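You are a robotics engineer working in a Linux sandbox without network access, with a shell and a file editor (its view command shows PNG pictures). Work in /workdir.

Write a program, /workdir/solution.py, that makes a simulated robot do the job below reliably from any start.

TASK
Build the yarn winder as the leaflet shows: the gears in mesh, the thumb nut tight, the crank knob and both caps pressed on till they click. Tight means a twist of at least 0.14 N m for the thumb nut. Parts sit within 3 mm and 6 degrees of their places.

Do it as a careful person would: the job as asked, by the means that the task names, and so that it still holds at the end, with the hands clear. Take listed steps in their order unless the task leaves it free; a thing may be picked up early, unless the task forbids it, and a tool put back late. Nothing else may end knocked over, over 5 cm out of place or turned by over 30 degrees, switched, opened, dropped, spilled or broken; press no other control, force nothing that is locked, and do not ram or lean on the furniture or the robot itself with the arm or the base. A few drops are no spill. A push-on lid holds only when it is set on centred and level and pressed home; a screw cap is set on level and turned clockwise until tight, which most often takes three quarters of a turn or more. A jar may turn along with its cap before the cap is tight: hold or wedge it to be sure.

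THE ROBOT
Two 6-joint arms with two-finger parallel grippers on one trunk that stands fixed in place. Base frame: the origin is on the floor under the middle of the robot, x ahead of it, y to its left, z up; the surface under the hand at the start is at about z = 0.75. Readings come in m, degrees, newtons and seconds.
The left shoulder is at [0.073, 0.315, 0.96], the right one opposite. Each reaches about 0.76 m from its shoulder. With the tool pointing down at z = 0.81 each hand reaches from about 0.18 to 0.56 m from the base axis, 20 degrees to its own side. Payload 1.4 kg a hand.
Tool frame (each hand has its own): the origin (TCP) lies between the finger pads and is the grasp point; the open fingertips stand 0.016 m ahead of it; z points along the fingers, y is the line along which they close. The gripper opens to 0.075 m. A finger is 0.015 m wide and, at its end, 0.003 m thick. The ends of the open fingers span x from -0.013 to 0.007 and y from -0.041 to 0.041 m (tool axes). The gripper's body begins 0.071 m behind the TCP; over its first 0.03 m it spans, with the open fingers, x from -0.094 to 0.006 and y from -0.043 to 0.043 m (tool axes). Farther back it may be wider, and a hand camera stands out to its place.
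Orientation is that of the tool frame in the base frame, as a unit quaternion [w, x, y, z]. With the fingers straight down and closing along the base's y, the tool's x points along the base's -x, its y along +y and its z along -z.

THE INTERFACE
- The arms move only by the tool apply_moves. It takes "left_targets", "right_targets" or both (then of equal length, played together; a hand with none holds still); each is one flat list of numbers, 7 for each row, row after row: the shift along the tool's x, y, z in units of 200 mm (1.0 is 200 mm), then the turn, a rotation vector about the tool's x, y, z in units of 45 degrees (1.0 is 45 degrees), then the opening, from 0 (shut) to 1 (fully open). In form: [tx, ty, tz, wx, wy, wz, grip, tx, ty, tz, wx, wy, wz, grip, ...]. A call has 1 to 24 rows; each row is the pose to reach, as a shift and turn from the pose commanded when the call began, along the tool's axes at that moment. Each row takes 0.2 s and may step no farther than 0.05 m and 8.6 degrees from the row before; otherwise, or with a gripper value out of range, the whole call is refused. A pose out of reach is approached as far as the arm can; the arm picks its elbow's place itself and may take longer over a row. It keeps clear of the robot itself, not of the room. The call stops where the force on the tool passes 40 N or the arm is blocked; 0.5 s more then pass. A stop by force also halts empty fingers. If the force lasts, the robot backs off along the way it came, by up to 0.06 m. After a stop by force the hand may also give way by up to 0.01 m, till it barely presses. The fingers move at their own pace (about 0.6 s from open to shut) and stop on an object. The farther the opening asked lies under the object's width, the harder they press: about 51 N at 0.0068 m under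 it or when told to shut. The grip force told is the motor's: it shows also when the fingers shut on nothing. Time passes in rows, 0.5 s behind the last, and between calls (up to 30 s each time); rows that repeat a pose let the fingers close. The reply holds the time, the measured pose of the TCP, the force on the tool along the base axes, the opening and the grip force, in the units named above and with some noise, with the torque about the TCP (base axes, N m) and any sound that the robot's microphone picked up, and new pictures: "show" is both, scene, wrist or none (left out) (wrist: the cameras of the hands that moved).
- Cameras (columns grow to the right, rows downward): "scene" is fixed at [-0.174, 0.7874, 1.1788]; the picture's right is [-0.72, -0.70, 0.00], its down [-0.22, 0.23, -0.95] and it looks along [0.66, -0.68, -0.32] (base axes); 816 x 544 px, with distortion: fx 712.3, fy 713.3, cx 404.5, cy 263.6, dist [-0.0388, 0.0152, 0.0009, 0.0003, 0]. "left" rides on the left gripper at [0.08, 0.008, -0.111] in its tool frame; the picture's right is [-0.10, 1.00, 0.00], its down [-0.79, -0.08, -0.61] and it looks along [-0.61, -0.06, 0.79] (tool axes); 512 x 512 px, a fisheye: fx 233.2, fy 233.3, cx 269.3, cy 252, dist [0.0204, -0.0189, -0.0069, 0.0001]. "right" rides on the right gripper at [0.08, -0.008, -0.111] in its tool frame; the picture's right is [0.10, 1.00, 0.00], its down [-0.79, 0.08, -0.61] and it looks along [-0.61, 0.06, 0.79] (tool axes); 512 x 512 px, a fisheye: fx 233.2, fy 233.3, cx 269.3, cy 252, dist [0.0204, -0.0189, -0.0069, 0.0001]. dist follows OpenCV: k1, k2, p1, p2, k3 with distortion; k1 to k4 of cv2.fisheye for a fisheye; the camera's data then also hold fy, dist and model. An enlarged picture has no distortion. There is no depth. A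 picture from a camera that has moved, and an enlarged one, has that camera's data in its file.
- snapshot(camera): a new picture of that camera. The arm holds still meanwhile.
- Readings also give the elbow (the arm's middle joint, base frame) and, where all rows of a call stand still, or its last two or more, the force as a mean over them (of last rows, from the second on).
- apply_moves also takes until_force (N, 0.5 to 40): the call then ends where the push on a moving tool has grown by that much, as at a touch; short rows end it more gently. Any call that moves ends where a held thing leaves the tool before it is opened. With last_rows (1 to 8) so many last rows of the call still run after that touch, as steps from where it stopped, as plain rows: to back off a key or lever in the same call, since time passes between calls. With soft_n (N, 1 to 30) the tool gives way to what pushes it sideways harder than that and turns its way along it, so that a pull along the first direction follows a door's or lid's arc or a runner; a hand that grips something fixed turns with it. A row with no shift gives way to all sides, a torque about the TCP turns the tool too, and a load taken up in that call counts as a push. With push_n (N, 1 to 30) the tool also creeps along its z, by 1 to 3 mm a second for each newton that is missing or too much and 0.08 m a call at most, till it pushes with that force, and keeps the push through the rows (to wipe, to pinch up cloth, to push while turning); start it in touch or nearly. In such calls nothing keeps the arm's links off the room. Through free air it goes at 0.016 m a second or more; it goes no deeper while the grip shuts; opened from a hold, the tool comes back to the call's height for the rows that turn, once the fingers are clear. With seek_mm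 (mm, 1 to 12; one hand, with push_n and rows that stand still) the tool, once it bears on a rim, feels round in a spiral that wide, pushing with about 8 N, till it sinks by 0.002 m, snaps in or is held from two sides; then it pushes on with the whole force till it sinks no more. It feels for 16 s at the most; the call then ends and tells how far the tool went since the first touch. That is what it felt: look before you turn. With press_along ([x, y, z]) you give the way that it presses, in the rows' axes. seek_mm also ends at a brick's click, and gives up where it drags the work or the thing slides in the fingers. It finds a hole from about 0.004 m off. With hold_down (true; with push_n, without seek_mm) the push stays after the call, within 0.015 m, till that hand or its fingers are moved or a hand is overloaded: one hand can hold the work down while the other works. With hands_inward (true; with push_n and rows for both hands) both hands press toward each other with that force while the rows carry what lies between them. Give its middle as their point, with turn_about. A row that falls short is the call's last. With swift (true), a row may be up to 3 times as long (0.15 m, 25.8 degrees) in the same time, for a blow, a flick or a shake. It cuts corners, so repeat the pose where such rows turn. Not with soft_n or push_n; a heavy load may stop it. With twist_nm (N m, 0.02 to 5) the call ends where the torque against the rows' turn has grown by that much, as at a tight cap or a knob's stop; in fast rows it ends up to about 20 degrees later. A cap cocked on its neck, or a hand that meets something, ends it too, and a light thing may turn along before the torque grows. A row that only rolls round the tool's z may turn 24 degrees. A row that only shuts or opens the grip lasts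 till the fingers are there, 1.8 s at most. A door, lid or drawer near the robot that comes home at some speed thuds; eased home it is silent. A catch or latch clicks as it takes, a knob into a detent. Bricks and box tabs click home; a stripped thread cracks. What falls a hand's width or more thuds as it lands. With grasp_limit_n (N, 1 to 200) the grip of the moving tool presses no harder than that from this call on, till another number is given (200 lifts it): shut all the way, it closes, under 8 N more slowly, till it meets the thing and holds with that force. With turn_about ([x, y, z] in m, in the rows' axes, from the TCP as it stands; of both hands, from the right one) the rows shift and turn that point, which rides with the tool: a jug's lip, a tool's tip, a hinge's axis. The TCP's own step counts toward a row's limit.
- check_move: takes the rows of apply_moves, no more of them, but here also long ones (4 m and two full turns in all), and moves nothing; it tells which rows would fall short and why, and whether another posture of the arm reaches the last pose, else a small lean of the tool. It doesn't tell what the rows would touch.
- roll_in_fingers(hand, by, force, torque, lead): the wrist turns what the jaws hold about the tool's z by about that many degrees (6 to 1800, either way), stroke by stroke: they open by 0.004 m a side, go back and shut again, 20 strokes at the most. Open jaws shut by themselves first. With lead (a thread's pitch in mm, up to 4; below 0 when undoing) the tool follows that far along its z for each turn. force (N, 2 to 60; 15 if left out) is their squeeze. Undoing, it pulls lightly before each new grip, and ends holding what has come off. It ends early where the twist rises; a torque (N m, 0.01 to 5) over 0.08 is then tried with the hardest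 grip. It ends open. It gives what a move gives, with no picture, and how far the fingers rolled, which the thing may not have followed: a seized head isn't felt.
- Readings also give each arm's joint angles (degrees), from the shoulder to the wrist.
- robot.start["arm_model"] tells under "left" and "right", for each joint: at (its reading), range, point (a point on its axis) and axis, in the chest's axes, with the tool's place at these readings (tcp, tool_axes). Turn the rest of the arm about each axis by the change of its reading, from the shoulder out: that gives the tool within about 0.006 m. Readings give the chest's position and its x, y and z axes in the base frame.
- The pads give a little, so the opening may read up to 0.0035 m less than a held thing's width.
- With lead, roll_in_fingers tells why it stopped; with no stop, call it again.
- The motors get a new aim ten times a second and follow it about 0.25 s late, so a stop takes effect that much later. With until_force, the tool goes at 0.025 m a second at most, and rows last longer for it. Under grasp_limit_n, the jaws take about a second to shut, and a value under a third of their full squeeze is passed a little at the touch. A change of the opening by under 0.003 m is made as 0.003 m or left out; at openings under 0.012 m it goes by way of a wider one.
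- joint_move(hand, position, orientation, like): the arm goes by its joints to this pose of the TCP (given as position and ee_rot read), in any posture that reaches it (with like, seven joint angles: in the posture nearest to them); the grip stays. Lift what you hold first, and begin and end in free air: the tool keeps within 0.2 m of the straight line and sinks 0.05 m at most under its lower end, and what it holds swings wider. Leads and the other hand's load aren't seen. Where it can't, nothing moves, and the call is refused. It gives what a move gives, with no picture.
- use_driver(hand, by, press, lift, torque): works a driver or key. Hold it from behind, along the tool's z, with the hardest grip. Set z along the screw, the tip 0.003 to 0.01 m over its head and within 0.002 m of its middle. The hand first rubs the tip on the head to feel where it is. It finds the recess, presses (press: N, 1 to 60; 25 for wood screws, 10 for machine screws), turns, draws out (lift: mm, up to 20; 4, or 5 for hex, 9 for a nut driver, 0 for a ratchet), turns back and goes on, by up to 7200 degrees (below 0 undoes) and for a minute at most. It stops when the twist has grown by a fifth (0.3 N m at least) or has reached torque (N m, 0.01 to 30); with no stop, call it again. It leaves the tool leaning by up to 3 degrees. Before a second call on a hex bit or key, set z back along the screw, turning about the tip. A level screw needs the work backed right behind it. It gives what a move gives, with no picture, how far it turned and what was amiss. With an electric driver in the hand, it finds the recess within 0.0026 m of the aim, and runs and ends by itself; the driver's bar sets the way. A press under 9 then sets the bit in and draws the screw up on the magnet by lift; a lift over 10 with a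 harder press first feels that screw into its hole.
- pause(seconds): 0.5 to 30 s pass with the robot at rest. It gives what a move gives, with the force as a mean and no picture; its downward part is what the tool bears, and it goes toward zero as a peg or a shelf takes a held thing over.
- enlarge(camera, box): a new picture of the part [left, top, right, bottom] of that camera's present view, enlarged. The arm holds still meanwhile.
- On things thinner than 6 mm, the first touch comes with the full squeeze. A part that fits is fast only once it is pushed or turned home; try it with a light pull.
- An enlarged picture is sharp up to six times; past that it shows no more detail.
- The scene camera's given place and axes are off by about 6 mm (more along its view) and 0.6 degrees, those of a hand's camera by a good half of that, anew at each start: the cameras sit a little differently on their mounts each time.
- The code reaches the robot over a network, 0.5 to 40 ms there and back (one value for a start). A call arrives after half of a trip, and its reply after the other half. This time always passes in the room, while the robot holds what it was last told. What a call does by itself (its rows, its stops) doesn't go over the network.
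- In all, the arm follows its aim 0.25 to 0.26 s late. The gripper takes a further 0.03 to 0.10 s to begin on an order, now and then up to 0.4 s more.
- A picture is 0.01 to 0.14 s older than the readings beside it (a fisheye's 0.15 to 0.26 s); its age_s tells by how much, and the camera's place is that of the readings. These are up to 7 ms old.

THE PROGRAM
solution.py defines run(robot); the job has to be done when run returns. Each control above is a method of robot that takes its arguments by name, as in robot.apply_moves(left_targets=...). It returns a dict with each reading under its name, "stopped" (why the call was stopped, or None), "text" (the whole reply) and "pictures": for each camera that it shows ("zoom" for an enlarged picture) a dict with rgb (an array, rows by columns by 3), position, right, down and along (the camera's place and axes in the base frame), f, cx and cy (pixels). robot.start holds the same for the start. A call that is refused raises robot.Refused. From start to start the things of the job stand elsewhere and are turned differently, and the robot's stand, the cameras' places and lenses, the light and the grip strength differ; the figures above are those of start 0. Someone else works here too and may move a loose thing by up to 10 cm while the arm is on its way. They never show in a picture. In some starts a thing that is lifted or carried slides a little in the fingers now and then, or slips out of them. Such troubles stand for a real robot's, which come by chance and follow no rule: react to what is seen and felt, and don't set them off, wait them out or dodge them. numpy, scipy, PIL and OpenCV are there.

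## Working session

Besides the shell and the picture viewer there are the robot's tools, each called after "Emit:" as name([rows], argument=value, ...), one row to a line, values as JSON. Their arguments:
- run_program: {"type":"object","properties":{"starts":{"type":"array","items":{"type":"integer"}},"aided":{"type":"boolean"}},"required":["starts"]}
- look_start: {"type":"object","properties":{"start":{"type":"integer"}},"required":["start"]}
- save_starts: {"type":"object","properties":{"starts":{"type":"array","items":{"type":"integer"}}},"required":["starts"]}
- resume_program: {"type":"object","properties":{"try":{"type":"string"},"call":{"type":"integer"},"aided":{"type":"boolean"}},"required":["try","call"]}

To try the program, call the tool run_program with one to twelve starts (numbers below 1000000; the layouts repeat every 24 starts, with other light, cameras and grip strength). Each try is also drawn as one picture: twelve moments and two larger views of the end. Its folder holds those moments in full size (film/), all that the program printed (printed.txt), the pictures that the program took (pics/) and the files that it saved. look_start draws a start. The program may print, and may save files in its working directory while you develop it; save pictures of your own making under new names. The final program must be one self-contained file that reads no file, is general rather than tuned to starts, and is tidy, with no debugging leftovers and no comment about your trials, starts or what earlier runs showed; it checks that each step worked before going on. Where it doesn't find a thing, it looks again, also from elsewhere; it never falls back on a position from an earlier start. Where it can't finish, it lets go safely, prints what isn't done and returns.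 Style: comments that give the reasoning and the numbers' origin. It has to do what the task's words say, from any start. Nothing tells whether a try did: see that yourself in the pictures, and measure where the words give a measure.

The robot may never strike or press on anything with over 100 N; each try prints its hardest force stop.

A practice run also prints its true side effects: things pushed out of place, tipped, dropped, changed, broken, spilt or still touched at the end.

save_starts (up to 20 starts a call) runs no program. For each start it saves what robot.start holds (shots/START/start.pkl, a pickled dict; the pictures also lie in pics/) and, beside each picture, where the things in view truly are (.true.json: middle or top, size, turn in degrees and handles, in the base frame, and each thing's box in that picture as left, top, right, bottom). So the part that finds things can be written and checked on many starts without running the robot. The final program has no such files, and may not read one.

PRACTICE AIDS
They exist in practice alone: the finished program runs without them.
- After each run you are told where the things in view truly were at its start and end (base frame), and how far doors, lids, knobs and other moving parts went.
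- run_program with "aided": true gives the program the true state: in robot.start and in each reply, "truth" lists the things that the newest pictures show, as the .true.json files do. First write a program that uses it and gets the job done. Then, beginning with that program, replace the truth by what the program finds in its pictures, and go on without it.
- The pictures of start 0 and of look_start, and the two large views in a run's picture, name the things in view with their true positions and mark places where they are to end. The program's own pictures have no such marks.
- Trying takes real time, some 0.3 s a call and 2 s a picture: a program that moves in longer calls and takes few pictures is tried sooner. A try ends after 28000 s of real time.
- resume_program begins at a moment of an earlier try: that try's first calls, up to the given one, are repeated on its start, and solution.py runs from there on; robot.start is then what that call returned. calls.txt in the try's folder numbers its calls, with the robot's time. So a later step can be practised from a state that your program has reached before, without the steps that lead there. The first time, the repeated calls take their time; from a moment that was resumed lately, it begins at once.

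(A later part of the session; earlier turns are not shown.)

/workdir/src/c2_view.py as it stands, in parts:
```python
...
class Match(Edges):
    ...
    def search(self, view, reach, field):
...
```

```bash
cd /workdir && cat src/d_models.py src/f2_find.py
```

```text
# ---------------------------------------------------------------- the hand, the base and the parts
# Sizes were measured by fitting these models to enlarged pictures from several sides.

GRIP_MAX = 75 * MM
FINGER = np.array([  # sections in the tool's frame: z, front x, back x, inner y, outer y
    (-58, -95, 7.5, 3, 25), (-48, -94.6, 7.5, 3, 23.3), (-42, -63.9, 7.5, 2.6, 20.1),
    (-30, -45.6, 7.5, 2.2, 15), (-15, -30.2, 7.6, 1, 8.5), (-4, -19.9, 7.4, .2, 6.2),
    (6, -11.4, 7.5, 0, 4.45), (15, -3.9, 7.4, .15, 2.85), (16.1, -3.4, 4.9, .65, 2.6)])
PALM = Shape().box(104, 100, -83, -57, (-43, 0)).lathe([(30, -200), (30, -83)], 16, (-40, 0)).done()
PAD = np.array([1.5, 0, 11]) * MM  # the middle of a fingertip's pad


def fingers(opening, step=None):
    shape = Shape(step)
    for side in (1, -1):
        shape.loft([rectangle(back - front, outer - inner, z, ((back + front) / 2, side * (outer + inner + opening / MM) / 2))
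                    for z, front, back, inner, outer in FINGER], creases=False)
    return shape.done()


def beads(a, b, r):
    """A row of balls (x, y, z, radius) from a to b."""
    count = int(norm(np.subtract(b, a)) / max(4, r)) + 2
    return np.c_[np.linspace(a, b, count), np.full(count, r)] * MM


def finger_balls():
    rows = []
    for z in (14.8, 11, 7, 3, -2, -8, -15, -23, -32, -42, -50):
        front, back, inner, outer = (np.interp(z, FINGER[:, 0], column) for column in FINGER.T[1:])
        r = (outer - inner) / 2
        rows.append(beads((front + r - 1, inner + r, z), (back - r, inner + r, z), r))
    return np.vstack(rows)


FINGER_BALLS = finger_balls()
BODY_BALLS = np.vstack(  # rails, motor, camera stalk and camera, each with 3 mm to spare
    [beads((x, -41, z), (x, 41, z), 12) for x in (-86, -65, -43, -21, 0) for z in (-66, -76)]
    + [beads((-42, 0, -100), (-42, 0, -170), 34), beads((0, 0, -112), (65, 0, -112), 10),
       beads((78, -8, -111), (78, 8, -111), 21)])


def hand_balls(opening):
    return np.vstack([FINGER_BALLS * [1, side, 1, 1] + [0, side * opening / 2, 0, 0] for side in (1, -1)] + [BODY_BALLS])


FLOOR = TABLE - 1 * MM  # the wood's rounded edges make the models stand this much too high
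DECK = 20                                                   # top of the base over the table
THREADED, SHORT, SPINDLE = (-88.1, 0), (-17.3, 0), (23.3, 0)  # the axles, from the base's middle
INNER_SLOT, CORNER_SLOT = (92.3, 0), (127.3, 25.1)
WASHER = DECK + 3.5                                         # the gears run on washers


def base_shape(fine):
    # The wood's edges are rounded, which makes the outline look a little thinner than the board.
    shape = Shape(3.1 if fine else None).box(290, 109.7, .9, DECK - .9, corner=16 * fine, creases=False)
    for at, steps in ((THREADED, [(5, 26), (4, 36.3)]), (SHORT, [(4, 30.1)]), (SPINDLE, [(3, 133.4)])):
        low = DECK
        for r, top in [(9, 3.5)] + steps:
            shape.lathe([(r, low), (r, DECK + top)], 24 if fine else 8, at, tag=1)
            low = DECK + top
    if fine:
        shape.step = 1.5
        for at in (INNER_SLOT, CORNER_SLOT):
            shape.hole(rectangle(7, 12.5, DECK, at), tag=1)
    return shape.done()


BASE, BASE_BULK = base_shape(True), base_shape(False)
BOARD = Shape(6).box(199.6, 249.4, 1.5, 6.5, creases=False).done()
BOARD_BULK = Shape().box(200, 250, 0, 7).done()


def gear(count, root, step):
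    """A toothed disc. The teeth's ends are roof-shaped, so that they slide past one another."""
    shape = Shape(step).lathe([(root, 0), (root, 10)], 2 * count, creases=count > 12)
    tooth = np.array([(-.3, -1.85), (2.2, -1.85), (5.1, -.6), (5.1, .6), (2.2, 1.85), (-.3, 1.85)])
    for turn in about(EZ, np.arange(count) * 2 * np.pi / count):
        shape.loft([np.c_[tooth * [1, width] + [root, 0], [z] * 6] @ turn.T
                    for z, width in ((0, .4), (1.5, 1), (8.5, 1), (10, .4))], creases=False)
    return shape


def bored(shape, r, *ends, n=24):
    for z in ends:
        shape.hole(circle(r, z, n), EZ if z else -EZ)
    return shape


def stack(*steps):
    """A coarse model from (radius, top) of cylinders that stand on one another."""
    shape, low = Shape(), 0
    for r, top in steps:
        shape.lathe([(r, low), (r, top)], 16)
        low = top
    return shape


def guide(top, step=None):
    """A post on a tenon, with a wire ring on top."""
    shape = Shape(step).box(6, 12, 0, 14.6, tag=2).box(11.8, 15.9, 14.6, top, corner=1.2 if step else 0, creases=False)
    if not step:
        return shape.box(3, 19, top, top + 19)
    wire = [(circle(1.5, 0, 8) + [0, 8.1, 0]) @ about(EX, a).T + [0, 0, top + 8.8] for a in np.linspace(-60, 240, 11) * DEG]
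    for pair in zip(wire, wire[1:]):
        shape.loft(pair, tag=1, creases=False)
    return shape


LEANS = np.arange(-140, 141, 10) * DEG


class Part:
    """A loose part. Its frame stands at the middle of its foot, z up as in the finished winder.

    shape is the fine model for the pictures, bulk the coarse one for keeping clear. grips lists
    (height, width, first heading) where the fingers may take it; the other headings follow in steps
    of step. It looks the same after a turn by period (0 if round), and its teeth or flats follow
    one another by pitch. lying is the tilt of its axis when it lies on its side."""

    def __init__(self, name, colour, shape, bulk, grips, step=15, period=0, pitch=0, lying=None):
        self.name, self.colour, self.shape, self.bulk = name, colour, shape.done(), bulk.done()
        self.model, self.height = Model(self.shape, colour), self.shape.high[2]
        self.period, self.pitch = period * DEG, pitch * DEG
        self.spins = np.arange(0, 360, step) * DEG
        # What lies flat on the table may only leave room for the very tips of the fingers.
        grips = np.array([(*grip, shy) for shy in ((0, 2.5) if lying else (0,)) for grip in grips])
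        self.widths, self.shy = grips[:, 1] * MM, grips[:, 3] * MM
        # Poses of the tool in the part's frame, by grip, lean and heading.
        self.holds = np.array([pose(tool_axes(first * DEG + self.spins, LEANS[:, None]), height * MM * EZ)
                               @ pose(p=-PAD - shy * MM * EZ) for height, _, first, shy in grips])
        sides = [about(EZ, heading * DEG) @ about(EY, lying * DEG) @ about(EZ, roll * DEG)
                 for heading in (range(0, 360, 30) if lying else ()) for roll in ((0, 90) if period == 180 else (pitch / 2,))]
        # The ways it may be found, each with a handicap for being unusual, and the ways to set it down.
        self.attitudes = [(np.eye(3), 0)] + [(about(EY, np.pi), .06)] * bool(lying) + [(turn, .03) for turn in sides]
        self.rests = [np.eye(3)] * (period != 180) + sides
        # A squat part rights itself when it is let go a few steps of lean off.
        self.slants = np.array([0, 1, -1, 2, -2] if lying and self.height < 15 * MM else [0])
        self.flip = pose(about(EY, np.pi), self.height * EZ) if len(self.slants) > 1 else None  # it looks much the same so
        points = self.shape.points[::len(self.shape.points) // 150]
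        self.balls = np.c_[points, np.full(len(points), 2 * MM)]


PIN = (33, 0)
PIN_SHAPE = Shape(1).lathe([(3, 10), (3, 23), (2.2, 24)], 16, PIN, tag=1).done()
HUB = stack((13, 22)).done()
LARGE = Part('large gear', 'red',
             bored(gear(36, 42, 2.5).lathe([(13, 10), (13, 22)], 32), 5.2, 0, 22).lathe([(3, 10), (3, 23), (2.2, 24)], 16, PIN, tag=1),
             stack((47.5, 10), (13, 22)).lathe([(3, 10), (3, 24)], 8, PIN), [(17.5, 26, 0), (19.5, 26, 0)], 15, 360, 10)
MEDIUM = Part('medium gear', 'yellow', bored(gear(20, 22, 2.5).lathe([(11, 10), (11, 18)], 32), 4.2, 0, 18),
              stack((27.5, 10), (11, 18)), [(16.7, 22, 0), (18.5, 22, 0)], 18, 18, 18)
SMALL = Part('small gear', 'blue',
             bored(gear(12, 12, 1.5).lathe([(11.5, 10), (11.5, 32)], 32).lathe([(9.25, 32), (9.25, 40.4), (7.9, 42)], 6), 3.7, 42, n=6),
             stack((17.3, 10), (11.5, 32), (9.3, 42)), [(22, 23, 0), (28, 23, 0)], 15, 60, 30, 98)
NUT = Part('thumb nut', 'black', bored(Shape(1.5).lathe([(9, 0), (9, 3)], 32).lathe([(14, 3), (14, 14)], 12), 4.3, 0, 14),
           stack((9, 3), (14, 14)), [(8.5, 27, 15), (10.5, 27, 15)], 30, 30, 30, 90)
AXLE_CAP = Part('axle cap', 'black', bored(Shape(1).lathe([(9.05, 0), (9.05, 11.5), (5.6, 13)], 48), 4.3, 0),
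                stack((9, 13)), [(4.5, 18, 0), (8, 18, 0)], lying=90)
KNOB = Part('crank knob', 'beech', bored(Shape(1).lathe([(8, 0), (8, 14), (9.3, 22), (10.05, 29), (9.95, 37), (6, 43)], 48), 3.3, 0),
            stack((8, 14), (10, 43)), [(32, 20, 0), (22, 18.8, 0), (9, 16, 0)], lying=86)
PLATE = Part('yarn plate', 'white', bored(Shape(2).lathe([(43, 0), (45.05, 2), (45.05, 4)], 96).lathe([(13.9, 4), (13.9, 16)], 6), 9.6, 0, 16, n=6),
             stack((45, 4), (13.9, 16)), [(11.5, 24, 0), (13.5, 24, 0)], 60, 60, 30)
CONE = Part('winding cone', 'teal', bored(bored(Shape(2).lathe([(21, 0), (15, 85)], 64), 3.3, 85), 15.5, 0, n=48),
            Shape().lathe([(21, 0), (15, 85)], 16), [(35, 37.5, 0), (55, 35, 0), (70, 33, 0)], lying=94)
CONE_CAP = Part('cone cap', 'white', bored(Shape(1).lathe([(14.05, 0), (14.05, 11.3), (9.3, 13)], 48), 3.3, 0),
                stack((14, 13)), [(4.5, 28, 0), (8, 28, 0)], lying=90)
TALL, LOW = (Part(name, 'beech', guide(top, 1.5), guide(top),
                  [(z, width, heading) for z in heights for width, heading in ((16, 0), (12, 90))], 180, 180, lying=90)
             for name, top, heights in (('tall yarn guide', 85.2, (55, 77)), ('short yarn guide', 45.2, (28, 38))))
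# In the leaflet's order. Its last step takes both guides; the short one goes first, while there is room.
PARTS = [LARGE, MEDIUM, SMALL, NUT, AXLE_CAP, KNOB, PLATE, CONE, CONE_CAP, LOW, TALL]

# Each part's peg, the height of its seat over the table, and how far above its seat it passes over
# the peg's tip and begins to fit closely (mm). The knob's are counted in the large gear's frame.
SEATS = {LARGE: (THREADED, WASHER, 32.8, 32.8), MEDIUM: (SHORT, WASHER, 26.6, 26.6), SMALL: (SPINDLE, WASHER, 130, 130),
         NUT: (THREADED, 46, 10.3, 10.3), AXLE_CAP: (SHORT, 42, 8.1, 8.1), KNOB: (PIN, 10, 14, 14),
         PLATE: (SPINDLE, 55.5, 98, 10), CONE: (SPINDLE, 59.5, 94, 80), CONE_CAP: (SPINDLE, 145, 8.5, 8.5),
         TALL: (INNER_SLOT, 5.2, 14.6, 14.6), LOW: (CORNER_SLOT, 5.2, 14.6, 14.6)}
MATES = {MEDIUM: LARGE, SMALL: MEDIUM, KNOB: LARGE, PLATE: SMALL}  # whose turn a part has to suit
CLICKING = AXLE_CAP, KNOB, CONE_CAP

HOLDER = Shape(2).box(89.6, 29.4, 7, 23.3, corner=2, creases=False).done()
HOLDER_BULK = Shape().box(90, 30, 0, 24).done()
HOLDER_AT = pose(p=(.04, .095, 0))  # in the cone board's frame
HOLDER_SLOTS = {TALL: pose(p=(-.03, 0, .0105)), LOW: pose(p=(.03, 0, .0105))}
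PLATFORM = Shape().box(400, 900, 0, 858, (-35, 0)).done()  # the robot's own, from the floor

# The leaflet is an A3 sheet that faces the robot and leans back; its frame lies under the sheet's middle.
SHEET_AT = pose(about(EY, 27 * DEG), (0, 0, .132))
SHEET = Shape(8).box(2, 420, -148.5, 148.5, creases=False).done()
LEAFLET = Shape().loft([rectangle(190, 426, -2, (25, 0)), rectangle(52, 426, 270, (94, 0))]).done()
# ---------------------------------------------------------------- finding the leaflet and the parts

def find_leaflet(views):
    """The leaflet stands where its print looks the same from all sides."""
    step = 6 * MM
    sheet = grid((-.12, .06), (-.55, .55), step, 0)[..., [2, 1, 0]]

    def sameness(T):
        grey, weight = overlay(views, apply(T @ SHEET_AT, sheet), lambda view: view.colour[..., 0])
        detail = np.array([np.tanh(8 * (1 - g / (cv2.blur(g, (7, 7)) + 1))) for g in grey]) * (weight > 0)
        pairs = (detail.sum(0) ** 2 - (detail ** 2).sum(0)) / ((weight > 0).sum(0) + 2) ** 2
        along = np.convolve(pairs.sum(0), np.hanning(100) ** .3, 'same')
        return along.max(), T @ pose(p=sheet[0, along.argmax()] * EY)

    T = max((sameness(pose(p=(x, 0, TABLE))) for x in np.arange(.52, .86, .008)), key=lambda found: found[0])[1]
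    T = Model(SHEET, 'white').fit(T @ SHEET_AT, views, within((4, 20, .5), (.1, .3, 2)), frame=T)[0] @ inv(SHEET_AT)
    return spin(yaw_of(T), (*T[:2, 3], TABLE))


def ground(points, fixtures):
    """Height of the bare surface under each point."""
    z = np.full(points.shape[:-1], FLOOR)
    for fixture in fixtures:
        over = (abs(apply(inv(fixture.pose), points)[..., :2]) < fixture.bulk.high[:2]).all(-1)
        z[over] = np.maximum(z[over], TABLE + fixture.bulk.corners[0][:, 2].max())
    return z


class Plan:
    """The table from straight above, put together from many views."""
    STEP = 2.5 * MM

    def __init__(self, views, fixtures, blinds):
        def balanced(view):
            rgb = view.rgb * np.float32(view.white.mean() / view.white)
            grey = rgb.mean(2)
            return rgb * np.float32(200 / np.percentile(grey[grey > 15], 75))

        self.points = grid((.15, .8), (-.7, .7), self.STEP, 0)
        self.points[..., 2] = ground(self.points, fixtures) + 7 * MM  # inside even the flattest part
        rgb, weight = overlay(views, self.points, balanced, blinds)
        weight = weight[..., None] ** 2
        self.rgb = (((rgb * weight).sum(0) + .4) / (weight.sum(0) + .002)).astype(np.float32)
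        self.known, self.white, self.fields = weight.sum(0)[..., 0] > .01, np.ones(3), {}

    def around(self, image, radius):
        """For each cell, the image at 16 points on a circle round it."""
        return np.array([np.roll(image, np.round(step).astype(int), (0, 1)) for step in circle(radius / self.STEP, 0, 16)[:, :2]])

    def spots(self, part, taken, count=3):
        """The likeliest places for a part: blobs of its colour and size, or circles of its radius."""
        like = likeness(self, part.colour) * self.known
        if part.colour == 'beech':  # the base is of the same wood
            like *= self.points[..., 2] < TABLE + DECK * MM
        core = cv2.GaussianBlur(like, (0, 0), .35 * min(part.shape.radius, 2 * part.shape.high[0]) / self.STEP)
        outside = np.sort(self.around(like, part.shape.radius + 6 * MM), 0)[-4]
        score = core - outside
        if part.colour == 'white':  # on the pale table only the rim shows
            inner, outer = (self.around(self.rgb, part.shape.high[1] + side * self.STEP) for side in (-1, 1))
            score += 2 * core * np.sort(ramp(norm(inner - outer), 4, 30), 0)[:10].mean(0)
        for shape, T in taken:
            X = apply(inv(T), self.points)
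            score[(abs(X - shape.middle) < (shape.high - shape.low) / 2 + [0, 0, 10 * MM]).all(-1)] = -1
        for _ in range(count):
            spot = self.points[np.unravel_index(score.argmax(), score.shape)]
            if score.max() > .1:
                yield spot
            score[norm(self.points - spot) < part.shape.radius + 5 * MM] = -1


def resting(part, turn, spot):
    """The pose of a part that is turned so, with its middle over the spot and its lowest point on it."""
    offsets = (part.shape.hull - part.shape.middle) @ turn.T
    return pose(turn, spot - offsets[:, 2].min() * EZ) @ pose(p=-part.shape.middle)


def settled(part, T, fixtures):
    """A measured pose, set down on the surface if it is only a little above or below it."""
    lowest = min(apply(T, part.shape.hull), key=lambda point: point[2])
    lift = ground(lowest[None], fixtures)[0] - lowest[2]
    return shifted(T, lift * EZ) if abs(lift) < 3 * MM else T


def fit_spin(part, T, views, spread, others=(), frame=None):
    """Fit a part whose turn about its own axis is not known: its teeth or flats, then its pin."""
    repeat = part.pitch if part is LARGE else part.period
    starts = np.arange(-repeat / 2, repeat / 2 - 1e-6, part.pitch / 2) if part.pitch else [0]
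    fits = [part.model.fit(T @ spin(angle), views, spread, others, frame) for angle in starts]
    T, share = max(fits, key=lambda found: found[1])
    if part is LARGE:
        T = max(T @ spin(np.arange(36) * part.pitch), key=lambda S: pin_seen(S, views, others))
    return T, share


def pin_seen(T, views, others):
    """Evidence for the large gear's pin: its edges, and steel where the red disc would show."""
    total = 0
    for view in views:
        edges = Edges(view, PIN_SHAPE, T, [*others, (HUB, T)])
        if len(edges.u) > 4:
            total += edges.rate(T[None], 'red', .4 * MM, 60)[0][0] / 30
        local, points = inv(view.pose) @ T, np.array([(*PIN, z) for z in range(11, 24)]) * MM
        eye = inv(local)[:3, 3]
        on_disc = norm((eye + (points - eye) * (eye[2] - 10 * MM) / (eye[2] - points[:, 2:]))[:, :2]) < 41 * MM
        X = apply(local, points)
        clear = on_disc & view.inside(view.pixel(X)) & ~view.hidden(X, [*others, (HUB, T)])
        total += (clear * (.8 - view.sample(likeness(view, 'red'), view.pixel(X)))).sum() / 5
    return total


def agreement_each(model, T, views, others):
    """Mean agreement with pictures from different poses, which the arm's error shifts a little."""
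    return np.mean([model.fit(T, [view], within(1, .3), others)[1] for view in views])


def mouth_seen(part, T, views):
    """A cap looks much the same either way up, but for the mouth of its bore, which is less than
    half as bright as the face. Below zero if the pictures speak against the pose."""
    evidence = 0
    for view in views if part in (AXLE_CAP, CONE_CAP) else ():
        local = inv(view.pose) @ T
        facing = unit(inv(local)[:3, 3] - part.shape.middle)[2]
        rings = (apply(local, circle(r * MM, part.height * (facing > 0), 16)) for r in (2, 6.5))
        inner, outer = (np.median(view.sample(view.colour[..., 0], view.pixel(ring))) for ring in rings)
        evidence -= np.clip(4 * facing, -1, 1) * (abs(facing) > .15) * np.clip(.78 - inner / outer, -.15, .15)
    return min(evidence, 0)


def recognise(part, spot, views, fixtures, others):
    """Try every way for a part to rest near a spot. Returns the best pose and its agreement."""
    size, ways = part.shape.radius, []
    for turn, rare in part.attitudes:
        outline = (part.shape.hull - part.shape.middle) @ turn.T
        levels = ground(spot + 1.15 * outline, fixtures)
        ways += [(turn, level, rare, 1) for level in np.unique(levels)]
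        for step, span in itertools.product(np.unique(levels)[1:], (1.25, 1.9)):  # it may lean on an edge
            downhill = -unit(outline[levels == step].mean(0) * FLAT)
            slope = (step - levels.min()) / (span * (outline @ downhill).max() + 1e-9)
            if 0 < slope < .75:
                ways.append((about(np.cross(EZ, downhill), slope) @ turn, levels.min(), rare + .02, 4))
    tries = []
    for turn, level, rare, doubt in ways:
        T = resting(part, turn, np.r_[spot[:2], level])
        spread = within((2 + 100 * size,) * 2 + (1,), (doubt * .03 / size,) * 2 + (10,))
        found, rating = part.model.narrow_down(T, views, spread, others, pose(p=apply(T, part.shape.middle)))
        tries.append((rating - rare + mouth_seen(part, found, views) / 2, rare, found))

    def closer(T, rare):
        T = part.model.narrow_down(T, views, within(1.5, .1 / size), others)[0]
        T = fit_spin(part, T, views, within(1, .04 / size), others)[0]
        share = agreement_each(part.model, T, views, others)
        return share - rare + mouth_seen(part, T, views), rare, T, share

    results = sorted((closer(T, rare) for _, rare, T in sorted(tries, key=lambda entry: -entry[0])[:4]), key=lambda entry: -entry[0])
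    if part.flip is not None:
        results += [closer(T @ part.flip, rare + .06 * round(T[2, 2])) for _, rare, T, _ in results[:2]]
    return max(results, key=lambda entry: entry[0])[2:]


def find_holder(views, board):
    """The guides' holder is fixed to a corner of the cone board, which looks the same turned round."""
    return max((board.pose @ spin(turn) @ HOLDER_AT for turn in (0, np.pi)),
               key=lambda T: Model(HOLDER, 'beech').agreement(T, views))
```

```bash
cd /workdir && for r in runs/040_start* runs/041_start*; do echo "== $r"; awk '/grasp winding cone/{f=1} /grasp cone cap/{f=0} f' $r/log.txt | grep -E "peck|lower|While|pulse" | cut -c1-150 | head -12; done 2>/dev/null | head -190
```

```text
== runs/040_start10
   peck along/side/z [ 4.49  3.88 -3.8 ] [-0.  3.] 2.5 
   peck along/side/z [-3.04  0.08 -3.76] [-2.23 -0.08] 2.5 
   peck along/side/z [ 0.4  -0.65 -8.21] [-1.68 -0.06] 2.5 
   lower 50.79 3.5 [-0.87 -0.35 38.13 -0.37  0.86 -0.16] 
   lower 18.13 3.5 [ 0.08 -0.1  11.49 -0.13  0.25 -0.1 ] 
   lower 0.0 3.5 [ 0.13 -0.01 -1.59 -0.13  0.35 -0.09] 
   lower 0.0 0 [ 0.89  0.15 -0.76 -0.   -0.11 -0.07] 
== runs/040_start11
== runs/040_start12
== runs/040_start13
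   peck along/side/z [ 1.8   2.36 -4.07] [0. 3.] 2.5 
   peck along/side/z [ 0.56 -0.35 -5.94] [-0.35  0.03] 2.5 
   lower 65.06 3.5 [-3.36 -2.7  54.56  0.04  1.56 -0.63] 
   lower 34.56 3.5 [-0.65 -1.18 29.01  0.18  0.86 -0.43] 
   lower 9.01 3.5 [ 0.48 -0.52  6.4   0.32  0.34 -0.3 ] 
   lower 0.0 3.5 [ 0.45 -0.6  -1.44  0.32  0.32 -0.3 ] 
   lower 0.0 0 [ 1.46 -0.85  0.25  0.19 -0.26 -0.42] 
== runs/040_start14
== runs/040_start15
== runs/040_start16
== runs/040_start17
== runs/040_start18
== runs/040_start9
   peck along/side/z [ 1.79  3.36 -3.75] [-0.  3.] 2.5 
   peck along/side/z [  1.01  -0.6  -12.63] [-1.95 -0.02] 2.5 
   lower 46.37 3.5 [-2.46 -0.83 40.23 -0.25  0.83 -0.27] 
   lower 20.23 3.5 [-1.51 -0.56 16.53 -0.06  0.58 -0.24] 
   lower 0.0 3.5 [-1.18 -0.39 -1.21  0.06  0.43 -0.31] 
   lower 0.0 0 [ 0.95 -1.5   0.85 -0.17 -0.37 -0.14] 
== runs/041_start11
   peck along/side/z [ 2.69  2.03 -4.9 ] [0. 3.] 2.5 
   lower 66.1 3.5 [-0.23 -1.05 60.43 -0.38  0.83 -0.76] 
   lower 40.43 3.5 [-0.22 -0.67 36.5   0.04  0.79 -0.67] 
   lower 16.5 3.5 [ 0.02  0.06 13.17 -0.02  0.52 -0.62] 
   lower 0.0 3.5 [ 0.11  0.17 -2.46  0.06  0.46 -0.57] 
   lower 0.0 0 [ 0.67  0.17 -1.37  0.06 -0.1  -0.34] 
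== runs/041_start14
   peck along/side/z [  0.52   1.96 -10.69] [-0.  3.] 2.5 
   lower 48.31 3.5 [-0.84 -0.68 37.8   1.63  1.19 -1.32] 
   lower 17.8 3.5 [-0.94 -1.12  9.06  1.05  1.08 -1.26] 
   lower 0.0 3.5 [-0.23 -1.5  -1.32  0.28  0.6  -0.69] 
   lower 0.0 0 [ 0.93 -2.5  -0.42 -0.33  0.05 -0.41] 
== runs/041_start15
   peck along/side/z [  1.29   1.05 -14.85] [0. 3.] 2.5 
   lower 44.15 3.5 [ 0.42 -0.24 41.94 -0.37  0.51 -0.42] 
   lower 21.94 3.5 [ 0.4  -0.64 21.46 -0.06  0.03 -0.43] 
   lower 1.46 3.5 [ 0.33 -0.73 -1.81 -0.21  0.11 -0.35] 
   lower 0.0 3.5 [ 0.42 -0.76 -2.11 -0.21  0.11 -0.35] 
   lower 0.0 0 [ 1.19 -0.73 -0.23 -0.   -0.12 -0.17] 
== runs/041_start16
   peck along/side/z [ 3.87  4.52 -3.1 ] [0. 3.] 2.5 
   peck along/side/z [ 0.28 -0.76 -6.75] [-2.02  0.  ] 2.5 
   lower 52.25 3.5 [-0.44 -0.71 42.84 -0.15  0.35  0.  ] 
   lower 22.84 3.5 [ 0.12 -0.76 16.83 -0.01  0.24 -0.09] 
   lower 0.0 3.5 [ 0.1  -0.37 -1.08  0.08 -0.11  0.01] 
   lower 0.0 0 [ 0.21  0.11 -0.42  0.08  0.01  0.02] 
== runs/041_start18
   peck along/side/z [ 2.5   3.12 -4.73] [-0.  3.] 2.5 
   lower 66.27 3.5 [ 0.77  0.62 73.98  0.16 -0.73 -0.21] 
While fitting the winding cone: the winding cone sticks on its way down.
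While fitting the winding cone: the winding cone is nowhere to be seen.
While fitting the winding cone: the winding cone is nowhere to be seen.
== runs/041_start19
   peck along/side/z [ 2.41  1.52 -5.18] [-0.  3.] 2.5 
   lower 65.82 3.5 [ 1.34 -2.74 55.59 -0.51  0.39 -0.05] 
   lower 35.59 3.5 [ 0.87 -1.39 28.63 -0.42  0.12 -0.  ] 
   lower 8.64 3.5 [ 0.67 -2.05  3.25 -0.42  0.08  0.03] 
   lower 0.0 3.5 [ 1.64 -1.41 -1.7  -0.31 -0.03  0.06] 
   lower 0.0 0 [ 2.69 -2.01  0.07 -0.23 -0.25 -0.17] 
== runs/041_start20
   peck along/side/z [ 3.31  2.19 -4.46] [0. 3.] 2.5 
   lower 66.54 3.5 [ 0.29 -0.41 73.45 -0.27 -0.31 -0.15] 
While fitting the winding cone: the winding cone sticks on its way down.
   peck along/side/z [-0.22  2.67 -2.53] [0. 3.] 2.5 
   peck along/side/z [  2.08   0.09 -15.24] [-1.58  0.05] 2.5 
   lower 43.76 3.5 [-1.79 -1.4  36.66  0.12  1.41 -0.73] 
   lower 16.66 3.5 [-1.79 -1.61  8.39  0.28  1.45 -0.81] 
   lower 0.0 3.5 [-1.38 -1.44 -0.84  0.07  1.08 -0.61] 
   lower 0.0 0 [-0.12 -1.35  0.88  0.03  0.34  0.04] 
== runs/041_start21
   peck along/side/z [ 2.35  3.8  -3.72] [0. 3.] 2.5 
   peck along/side/z [  1.11  -0.18 -11.95] [-2.02  0.02] 2.5 
   lower 47.05 3.5 [-0.81 -1.43 42.86 -0.26  0.55 -0.15] 
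   lower 22.86 3.5 [-0.64 -1.71 20.15 -0.19  0.56 -0.28] 
   lower 0.15 3.5 [-0.63 -1.78 -1.01 -0.01  0.85 -0.24] 
   lower 0.0 3.5 [-0.56 -1.77 -1.1  -0.06  0.77 -0.27] 
   lower 0.0 0 [ 1.35 -1.23  0.44 -0.17 -0.24 -0.31] 
== runs/041_start22
   peck along/side/z [ 3.49  3.81 -4.02] [0. 3.] 2.5 
   peck along/side/z [ 0.95  0.2  -6.73] [-0.7   0.06] 2.5 
   lower 52.27 3.5 [ 0.04 -0.07 51.9   0.07  0.12 -0.  ] 
   lower 31.9 3.5 [ 0.32 -0.21 33.28 -0.02 -0.14 -0.  ] 
   lower 13.28 3.5 [-0.06 -0.46 13.54  0.02 -0.08  0.01] 
   lower 0.0 3.5 [ 0.3  -0.32  0.81  0.01 -0.1   0.01] 
   lower 0.81 0 [ 0.84 -0.75  2.61 -0.07 -0.34  0.01] 
== runs/041_start23
   peck along/side/z [ 2.32  4.24 -3.8 ] [0. 3.] 2.5 
   peck along/side/z [-0.14 -0.54 -9.61] [-2.13 -0.07] 2.5 
   lower 49.39 3.5 [-0.3  -0.01 43.95 -0.1   0.09  0.15] 
   lower 23.95 3.5 [-0.67  0.39 23.45 -0.1   0.08  0.15] 
   lower 3.45 3.5 [-0.59  0.28  1.69 -0.08 -0.03  0.15] 
   lower 0.0 3.5 [-0.59  0.13 -1.6  -0.09  0.08  0.15] 
   lower 0.0 0 [ 0.22 -0.67 -0.9  -0.14 -0.01 -0.12] 
```

```bash
cd /workdir && cat > dev/pecks.py <<'EOF'
import re,sys,glob,collections
D=collections.defaultdict(list)
for pat in sys.argv[1:]:
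  for f in sorted(glob.glob('runs/%s_start*/log.txt'%pat)):
    part=None;seq=[]
    for l in open(f):
        m=re.match(r'grasp (.*?) (left|right)',l.strip()) or re.search(r'grasp (.*?) (left|right)',l)
        if m: part=m.group(1)
        m=re.search(r'peck along/side/z \[(.*?)\] \[.*?\] ([\d.]+)',l)
        if m: seq.append(float(m.group(1).split()[2]))
        elif seq:
            D[part].append((f.split('/')[1][2:].replace('_start','/'),seq));seq=[]
for p,v in D.items():
    print(p)
    print('  '+'; '.join('%s: %s'%(r,' '.join('%.1f'%z for z in (s if len(s)<6 else s[:2]+[99]+s[-2:])).replace('99.0','..%d..'%len(s))) for r,s in v))
EOF
python3 dev/pecks.py 040 041
```

```text
large gear
  0/10: -11.3; 0/11: -9.3; 0/12: -9.8; 0/13: -11.3; 0/14: -10.9; 0/15: -0.2 -8.5; 0/16: -1.9 -14.1; 0/17: -0.3 -10.6; 0/18: -10.8; 0/9: -0.2 -8.3; 1/11: -0.7 -9.3; 1/14: -10.7; 1/15: -7.3; 1/16: -12.3; 1/18: -11.1; 1/19: 0.6 -12.7; 1/20: -9.0; 1/21: -10.7; 1/22: -10.7; 1/23: -11.4
medium gear
  0/10: 0.0 -7.9; 0/11: 0.2 -8.9; 0/12: 0.9 -7.4; 0/13: 0.1 -8.7; 0/14: 0.3 -7.6; 0/15: 1.3 -6.3; 0/17: -9.0; 0/18: 0.7 -9.9; 0/9: 0.6 -6.9; 1/11: 0.5 -7.9; 1/14: 0.4 -13.7; 1/15: -8.2; 1/16: 1.2 -8.2; 1/18: 1.4 -13.7; 1/19: 0.2 -10.4; 1/20: -0.1 -7.3; 1/21: 1.1 -10.6; 1/22: -0.3 -11.1; 1/23: -8.2
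small gear
  0/10: -0.4 -7.5; 0/11: -1.2 -6.7; 0/12: -1.2 -1.2 -7.5; 0/13: -0.5 -8.6; 0/15: -0.6 -9.9; 0/17: -0.6 -9.9; 0/18: -0.4 -11.1; 0/9: -0.5 -8.5; 1/11: -0.3 -5.7; 1/14: -0.6 -8.8; 1/15: -1.1 -0.6 -9.2; 1/16: -0.1 -5.7; 1/18: -1.4 -11.6; 1/19: -0.4 -7.8; 1/20: -8.2; 1/21: -0.9 -7.3; 1/22: -0.9 -6.6; 1/23: -10.1
thumb nut
  0/10: -2.5 -2.5 -0.1 -2.2; 0/11: -1.3 -3.3; 0/12: 0.2 -2.1; 0/13: -1.7 -3.8; 0/15: -2.7 -4.1 -6.2; 0/17: -3.1 -0.7 -3.2; 0/18: 0.8 -1.6; 0/9: -0.7 -3.0; 1/11: -0.7 -3.0; 1/14: -0.1 -2.3; 1/15: -1.6 -1.7 ..13.. 0.4 -1.7; 1/16: -0.5 -2.3; 1/18: -1.2 -2.9; 1/19: -0.9 -3.0; 1/20: -0.6 -2.4; 1/21: -0.7 -0.8 -3.2; 1/22: 1.3 -1.1; 1/23: -0.5 -2.3
axle cap
  0/10: 0.5 -6.1; 0/11: -2.0 -7.4; 0/12: -3.0 -3.8 -2.5 -3.6 -4.1; 0/13: -2.6 -8.3; 0/17: 0.4 -0.9 ..7.. 0.7 -1.3; 0/18: -0.7 -7.1; 0/9: -1.0 -5.1; 1/11: -1.0 -7.3; 1/14: -1.4 -7.9; 1/15: 1.7 1.4 1.4 -2.6; 1/16: -0.7 -7.3; 1/18: -0.8 -7.1; 1/19: -8.2; 1/20: -0.5 -0.5 -5.9; 1/21: -1.1 -7.7; 1/22: -1.2 -5.6; 1/23: -1.7 -7.6
crank knob
  0/10: -1.7 -12.3; 0/11: -0.7 -2.1; 0/12: -10.3; 0/13: -9.0; 0/17: -0.2 -2.1; 0/18: -0.9 -1.1 ..18.. -0.9 -14.2; 0/9: -0.2 -0.5 ..7.. -0.9 -2.6; 1/11: -1.2 -2.5 -1.2 -1.2 -5.3; 1/14: -0.5 -2.1; 1/15: -0.4 -10.1; 1/16: -0.6 -0.7 -10.1; 1/18: -0.9 -12.5; 1/19: 0.1 -1.4; 1/20: 0.3 -6.0; 1/21: -0.7 -9.2; 1/22: -0.4 0.2 ..19.. -0.4 -14.0; 1/22: -0.7 -0.7 ..13.. -0.7 -14.0; 1/22: -0.4 -0.6 ..35.. -0.3 -7.9; 1/23: -11.0
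yarn plate
  0/10: 0.2 -5.0; 0/13: -5.9; 0/9: -5.4; 1/11: -7.4; 1/14: 0.0 -3.1; 1/15: -6.0; 1/16: 0.8 -3.0; 1/18: -6.4; 1/19: -2.8 -7.0; 1/20: 0.9 -6.8; 1/21: -1.7 -4.8; 1/22: -1.9 -5.0; 1/23: -9.2
winding cone
  0/10: -3.8 -3.8 -8.2; 0/13: -4.1 -5.9; 0/9: -3.8 -12.6; 1/11: -4.9; 1/14: -10.7; 1/15: -14.8; 1/16: -3.1 -6.8; 1/18: -4.7; 1/19: -5.2; 1/20: -4.5; 1/20: -2.5 -15.2; 1/21: -3.7 -11.9; 1/22: -4.0 -6.7; 1/23: -3.8 -9.6
cone cap
  0/10: 0.6 -4.7; 0/13: 0.4 -4.0; 0/9: -0.4 -6.8; 1/11: 0.0 -3.8; 1/14: 0.4 -5.8; 1/15: -3.2 1.1 0.8 -3.7; 1/16: -0.1 -1.8; 1/19: -0.5 -7.0; 1/20: -0.3 -6.2; 1/21: -6.0; 1/22: 0.8 -5.7; 1/23: 0.4 -5.0
short yarn guide
  0/10: 0.1 -0.3 -1.8; 0/13: -1.7 -1.4 ..6.. -1.7 -3.6; 0/9: -1.0 -3.6; 1/14: -0.1 -0.5 -2.9; 1/15: -3.0 -11.0; 1/16: 0.3 0.2 0.2 -1.7; 1/19: -2.5 -8.6; 1/20: -2.0 -6.9; 1/21: -0.7 -0.8 -0.6 -6.3; 1/22: -0.8 -1.1 ..6.. -1.0 -3.0; 1/23: 0.1 -0.2 ..6.. -0.1 -5.5
tall yarn guide
  0/10: -0.7 -1.2 -1.0 -6.0; 0/13: -0.7 -0.7 -2.6; 0/9: -0.9 -1.1 -6.7; 1/14: -1.5 -3.9; 1/15: -1.1 -6.1; 1/16: -0.3 -3.0; 1/19: -1.9 -9.1; 1/20: -1.1 -3.5; 1/21: 0.0 -6.1; 1/22: -0.5 -0.6 -1.5 -2.7; 1/23: 0.5 -5.9
```

```bash
cd /workdir && cat dev/lg.sh; grep -nE "While|grasp|inspected|fixture|turned|calibrated| via|found crank" runs/041_start22/log.txt | cut -c1-190 | head -70; ls runs/041_start22 | head -40
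```

```text
#!/bin/bash
# lg.sh RUN [from-pattern] [lines]: condensed log
grep -v '^      \|^  nut' /workdir/runs/$1/log.txt | sed 's/np.float64(\([0-9.]*\))/\1/g; s/  */ /g; s/\[ /[/g; s/ \]/]/g' | awk -v p="${2:-.}" '$0~p{f=1} f' | head -${3:-60} | cut -c1-${4:-130}
3:calibrated 0.93
14:found crank knob 0.61 
15:grasp large gear left 1 30.0 0.91
29: inspected large gear [  -0.08    0.13   -0.47   -0.01    0.08 -135.26] [np.float64(0.79), np.float64(0.79), np.float64(0.76)]
31:grasp medium gear left 1 40.0 2.42
46: inspected medium gear [ -0.18   0.11   0.04   0.03  -0.19 -36.32] [np.float64(0.8), np.float64(0.8), np.float64(0.74)]
48:grasp small gear right 1 60.0 2.02
71: inspected small gear [  0.06   0.15  -0.14   0.04  -0.09 -60.73] [np.float64(0.86), np.float64(0.86), np.float64(0.84)]
73:grasp thumb nut left 1 30.0 1.56
156:While fitting the thumb nut: the base is not where it was.
157: fixture [(array([ -0.16, -10.37,  -6.38]), np.float64(0.69)), (array([ -0.14, -10.42,  -6.55]), np.float64(0.7))]
158: fixture [(array([-0.22, -0.07, -0.01]), np.float64(0.76)), (array([-0.13, -0.07,  0.01]), np.float64(0.76))]
159: fixture [(array([ 0.16, -0.37,  0.02]), np.float64(0.68)), (array([ 0.13, -0.36, -0.  ]), np.float64(0.68))]
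171: inspected thumb nut [ 0.07 -0.03  0.12  0.25 -0.1  -0.34] [np.float64(0.67), np.float64(0.74), np.float64(0.82), np.float64(0.78), np.float64(0.31), np.float64(0.71)]
178:found crank knob 0.62 
199:While fitting the thumb nut: the base is not where it was.
200: fixture [(array([-0.8 , -4.27, -0.39]), np.float64(0.15)), (array([ -6.47, -34.29, -20.1 ]), np.float64(0.67))]
201: fixture [(array([ 0.31, -0.2 ,  0.12]), np.float64(0.74)), (array([ 0.35, -0.19,  0.15]), np.float64(0.74))]
202: fixture [(array([-0.05,  0.07,  0.12]), np.float64(0.64)), (array([-0.05,  0.11,  0.11]), np.float64(0.64))]
208: inspected thumb nut [ 0.2   0.11  0.02  0.1   0.05 -0.08] [np.float64(0.8), np.float64(0.73), np.float64(0.81), np.float64(0.78), np.float64(0.29), np.float64(0.71)]
215:found crank knob 0.61 
235: inspected thumb nut [ 0.21  0.08  0.07 -0.02  0.09 -2.98] [np.float64(0.71), np.float64(0.64), np.float64(0.79), np.float64(0.7), np.float64(0.31), np.float64(0.71)]
237:grasp axle cap left 3 -90.0 11.15
242: via [0.41 0.25 0.77] [0. 1. 0.] 1.12
245:grasp axle cap left 1 -10.0 2.43
256:While fitting the axle cap: the base is not where it was.
258: fixture [(array([ 0.1 , -6.89, -4.89]), np.float64(0.65)), (array([ 0.2 , -6.9 , -5.08]), np.float64(0.66))]
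259: fixture [(array([ 0.1 ,  0.29, -0.1 ]), np.float64(0.75)), (array([ 0.12,  0.31, -0.09]), np.float64(0.75))]
260: fixture [(array([ 0.05,  0.32, -0.05]), np.float64(0.65)), (array([ 0.06,  0.36, -0.08]), np.float64(0.65))]
266: inspected axle cap [-0.04 -0.24 -3.13  0.08 -0.02  0.  ] [np.float64(0.01), np.float64(0.0), np.float64(0.0)]
273:found crank knob 0.61 
274:grasp axle cap left 3 -20.0 2.73
292: inspected axle cap [   0.01   -0.27   -0.17   -0.06   -0.15 -179.59] [np.float64(0.76), np.float64(0.87), np.float64(0.21)]
294:grasp crank knob left 5 110.0 13.2
298: via [0.4  0.25 0.77] [0.86 0.5  0.07] 1.75
300:found crank knob 0.78 
301:grasp crank knob left 0 70.0 2.0
340: inspected crank knob [   0.08   -0.21   11.8     0.05    0.01 -136.71] [np.float64(0.08), np.float64(0.09), np.float64(0.13)]
341:While fitting the crank knob: the crank knob is not on its peg the right way.
342: fixture [(array([0.53, 1.32, 0.15]), np.float64(0.67)), (array([0.66, 1.15, 0.36]), np.float64(0.68))]
343: fixture [(array([-0.24, -0.04, -0.08]), np.float64(0.77)), (array([-0.32, -0.02, -0.06]), np.float64(0.77))]
344: fixture [(array([ 0.09, -0.26,  0.07]), np.float64(0.67)), (array([ 0.05, -0.25,  0.02]), np.float64(0.67))]
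350: inspected crank knob [ 0.17 -0.43 11.8   0.04 -0.12  0.21] [np.float64(0.07), np.float64(0.09), np.float64(0.11)]
356:found crank knob 0.8 
357:grasp crank knob left 0 70.0 1.96
396: inspected crank knob [  -0.06    0.02   10.4    -0.03   -0.04 -147.56] [np.float64(0.08), np.float64(0.11), np.float64(0.13)]
397:While fitting the crank knob: the crank knob is not on its peg the right way.
398: fixture [(array([0.53, 1.16, 0.16]), np.float64(0.7)), (array([0.74, 1.12, 0.29]), np.float64(0.69))]
399: fixture [(array([ 0.  , -0.42,  0.02]), np.float64(0.78)), (array([-0.01, -0.41,  0.04]), np.float64(0.78))]
400: fixture [(array([0.25, 0.  , 0.03]), np.float64(0.63)), (array([0.29, 0.03, 0.03]), np.float64(0.63))]
403: inspected crank knob [ 0.25 -0.34  9.2  -0.19 -0.03 -0.  ] [np.float64(0.07), np.float64(0.11), np.float64(0.14)]
409:found crank knob 0.67 
410:grasp crank knob left 0 -40.0 1.98
468: knob turned -0.1 0.74
469: inspected crank knob [  0.15   0.08   0.73  -0.18   0.26 166.05] [np.float64(0.75), np.float64(0.61), np.float64(0.52)]
479: inspected small gear [  -0.15    0.26    0.08    0.26    0.21 -126.2 ] [np.float64(0.83), np.float64(0.84), np.float64(0.81)]
480:grasp yarn plate right 1 50.0 2.55
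506: inspected yarn plate [ -0.25  -0.01  -0.15   0.27   0.3  119.21] [np.float64(0.79), np.float64(0.76), np.float64(0.63)]
508:grasp winding cone right 0 130.0 5.6
512: via [ 0.39 -0.34  0.78] [ 0.5   0.86 -0.07] 1.26
515:grasp winding cone right 0 60.0 1.4
532: inspected winding cone [  0.37  -0.25   0.61  -0.11   0.38 165.78] [np.float64(0.34), np.float64(0.59), np.float64(0.31)]
534:grasp cone cap left 1 30.0 1.67
556: inspected cone cap [ -0.03  -0.05   0.06   0.2    0.32 165.92] [np.float64(0.87), np.float64(0.87), np.float64(0.19)]
558:grasp short yarn guide right 3 20.0 0.48
578: inspected short yarn guide [-0.02 -0.07 -0.23  0.04  0.19  0.12] [np.float64(0.71), np.float64(0.72), np.float64(0.29)]
580:grasp tall yarn guide right 3 40.0 1.29
601: inspected tall yarn guide [-0.13 -0.24 -0.58 -0.06 -0.26 -0.21] [np.float64(0.78), np.float64(0.77), np.float64(0.36)]
calls.log
calls.txt
film
film.png
job1025.pkl
job1437.pkl
job1480.pkl
job1539.pkl
job1576.pkl
job1608.pkl
job1638.pkl
job184.pkl
job211.pkl
job247.pkl
job830.pkl
log.txt
ov
pics
printed.txt
solution.py
```

```bash
cd /workdir && dev/lg.sh 041_start22 "grasp thumb nut" 200 150 | head -60; sed -n 73,235p runs/041_start22/log.txt | grep -E "^  nut|screw|^ base|While" | sed 's/  */ /g' | cut -c1-140
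```

```text
grasp thumb nut left 1 30.0 1.56
 lies [-0.37 -0.26 -0.3 0.13 0.03 0.75] 0.87
 gripped [0.22 -0.43 -1.24] 26.0 27.0
 flipped? 0.85 0.69
 held [1. -0.05 0.6 -0.16 0.88 0.1] 0.85
 flipped? 0.86 0.68
 held [-0.05 0.04 0. -0.05 -0.1 0.02] 0.86
 gear large gear [0.02 0.06 -0.14 0.05 -0.06 0.08] 0.74
 gear medium gear [0.06 -0.27 0. -0. -0.02 0.56] 0.66
 gear small gear [-0.01 -0.04 -0.08 -0.01 0. 0.77] 0.72
 base [-0.05 0.97 -2.1] [-0.04 -0. -0.18] 0.66
 peck along/side/z [-0.14 2.78 1.31] [0. 3.] 2.5 
 peck along/side/z [1.54 0.14 -1.12] [0.79 -0.05] 2.5 
 lower 7.0 3.5 [0.4 -0.69 7.92 0.01 0.16 -0.27] 
 lower 7.92 0 [1.09 -0.55 8.78 0.12 -0.06 -0.3] 
screw left 40.0 120.0
 gear large gear [-0.04 0.23 0.01 0.09 -0.09 0.28] 0.73
 gear medium gear [-0.01 -0.08 0.13 0.02 -0.01 -1.2] 0.65
 gear small gear [0.05 -0.23 0.13 0.01 0.01 -1.58] 0.76
 base [0.55 -0.51 0.48] [0.03 0.01 -0.2] 0.63
 gear large gear [0.02 0.12 -0.05 0.05 -0.09 0.25] 0.68
 gear medium gear [-0.14 -0.06 0.08 0.04 -0.02 0.06] 0.63
 gear small gear [-0.05 -0.08 0.05 0.04 0.01 -0.62] 0.79
 base [0.09 -0.11 0.16] [0.02 0.02 -0.15] 0.67
 gear large gear [0.08 0.13 -0.04 0.08 -0.09 -0.14] 0.72
 gear medium gear [-0.15 -0.1 0.09 0.04 -0.01 -0.06] 0.68
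 gear small gear [-0.01 -0.1 0.01 0.01 -0. -0.27] 0.8
 base [-0.06 -0.21 -0.19] [0.01 -0. 0.03] 0.67
 gear large gear [0.11 0.02 -0.03 0.06 -0.09 -0.2] 0.69
 gear medium gear [-0.16 -0.03 0.08 0.03 -0.01 -0.14] 0.67
 gear small gear [-0.05 -0.09 -0.01 0.01 0. -0.07] 0.76
 base [0.11 -0.01 0.26] [0.03 0.01 -0.09] 0.64
 gear large gear [0.02 0.06 -0.03 0.07 -0.08 0.18] 0.67
 gear medium gear [-0.12 -0.11 0.09 0.03 -0.01 0.07] 0.66
 gear small gear [-0.06 -0.08 -0.01 0.01 0. 0.07] 0.81
 base [-0.33 -0.14 -0.08] [0.04 0.02 0.02] 0.65
 gear large gear [0.01 0.08 -0.09 0.08 -0.06 0.16] 0.7
 gear medium gear [-0.07 -0.13 0.06 0.02 -0.01 -0.08] 0.67
 gear small gear [-0.04 -0.07 -0.04 0.01 -0. -0.33] 0.79
 base [0.4 -0.11 0.14] [0.03 0. -0.08] 0.68
 gear large gear [-0.01 0.11 -0.01 0.07 -0.04 -0.07] 0.78
 gear medium gear [-0.04 -0.1 0.03 0.03 -0.01 0.19] 0.65
 gear small gear [-0.01 0.03 0.01 -0. -0. 0.07] 0.76
 base [-0.22 0.31 0.02] [0.02 0.02 -0.76] 0.7
 gear large gear [-0.23 -2.74 0.83 -0.08 -0.02 -3.21] 0.49
 gear medium gear [-0.77 0.4 -0.29 0.02 -0.01 -3.15] 0.6
 gear small gear [-1.4 -0.4 -1.2 0.01 -0.02 -1.06] 0.62
 gear large gear [-0.27 -1.12 1.28 -0.04 0.04 1.53] 0.83
 gear medium gear [-0.01 -0.2 0.04 0.05 -0.05 1.66] 0.64
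 gear small gear [-0.97 -0.9 -0.51 -0.01 -0.03 1.38] 0.68
 base [-2.64 1.25 -0.51] [0.07 -0.01 -4.63] 0.33
While fitting the thumb nut: the base is not where it was.
 fixture [(array([-0.16, -10.37, -6.38]), 0.69), (array([-0.14, -10.42, -6.55]), 0.7)]
 fixture [(array([-0.22, -0.07, -0.01]), 0.76), (array([-0.13, -0.07, 0.01]), 0.76)]
 fixture [(array([0.16, -0.37, 0.02]), 0.68), (array([0.13, -0.36, -0.]), 0.68)]
 gear large gear [-0.02 -0. 0.18 -0.01 0. 1.55] 0.81
 gear medium gear [-0.2 -0.13 -0.06 0.02 -0.05 1.06] 0.67
 gear small gear [-0.43 -0.22 -0.37 -0.06 -0.01 1.78] 0.75
 gear large gear [0.08 0.05 0.15 0.01 0.01 0.08] 0.82
 gear medium gear [-0.17 -0.11 -0.06 0.02 -0.04 0.3] 0.67
 base [-0.05 0.97 -2.1 ] [-0.04 -0. -0.18] 0.66
screw left 40.0 120.0
 base [ 0.55 -0.51 0.48] [ 0.03 0.01 -0.2 ] 0.63
 nut 0 0.0 8.78 [ 0.11 0.03 8.01 -0. 0.03 -0.1 ] 0.87 0.0
 base [ 0.09 -0.11 0.16] [ 0.02 0.02 -0.15] 0.67
 nut 3 357.28 6.77 [ 0.16 0.15 6.61 0.02 0.04 -1.92] 0.9 -0.15
 base [-0.06 -0.21 -0.19] [ 0.01 -0. 0.03] 0.67
 nut 6 356.89 5.37 [ 0.11 0.1 5.34 0. 0.06 -1.89] 0.89 -0.03
 base [ 0.11 -0.01 0.26] [ 0.03 0.01 -0.09] 0.64
 nut 9 352.55 4.12 [ 0.14 0.13 4.21 0.04 0.08 -0.17] 0.9 0.73
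 base [-0.33 -0.14 -0.08] [0.04 0.02 0.02] 0.65
 nut 12 353.45 2.98 [ 0.15 0.13 2.96 0.03 0.03 -0.15] 0.86 0.51
 base [ 0.4 -0.11 0.14] [ 0.03 0. -0.08] 0.68
 nut 15 361.24 1.71 [ 0.07 0.05 1.59 -0.02 0.04 -1.38] 0.86 0.29
 base [-0.22 0.31 0.02] [ 0.02 0.02 -0.76] 0.7
 nut 18 355.41 0.35 [ 0.1 0.09 0.25 0.01 -0.01 -0.44] 0.88 2.64
 base [-2.64 1.25 -0.51] [ 0.07 -0.01 -4.63] 0.33
While fitting the thumb nut: the base is not where it was.
 base [-1.42 1.11 0.65] [ 0.04 -0.08 0.1 ] 0.7
 base [ 1.28 0.06 -0.61] [ 0.01 -0.05 -0.08] 0.69
screw left 50.0 120.0
 base [-0.1 -0.42 -0.46] [ 0.03 0.01 -0.07] 0.76
 nut 0 0.0 0.12 [-0. -0.02 0.23 -0. 0.06 0.45] 0.84 0.0
 base [-4.45 3.07 1.06] [-0.01 -0.02 0.35] 0.21
While fitting the thumb nut: the base is not where it was.
 base [-1.31 1.72 0.95] [ 0.01 -0.04 0.38] 0.71
 base [ 0.82 -0.44 -0.7 ] [-0.05 -0.11 -0.12] 0.69
screw left 40.0 120.0
 base [-0.11 -0.82 -0.26] [ 0.02 0.01 -0.18] 0.77
 nut 0 0.0 0.02 [ 0.02 0.13 0.09 0.05 0.02 -0.93] 0.8 0.0
 base [-2.64 0.63 0.36] [ 0.03 -0.03 -1.74] 0.48
 base [ 0.06 -0.33 -0.01] [-0.03 -0.03 -0.08] 0.4
```

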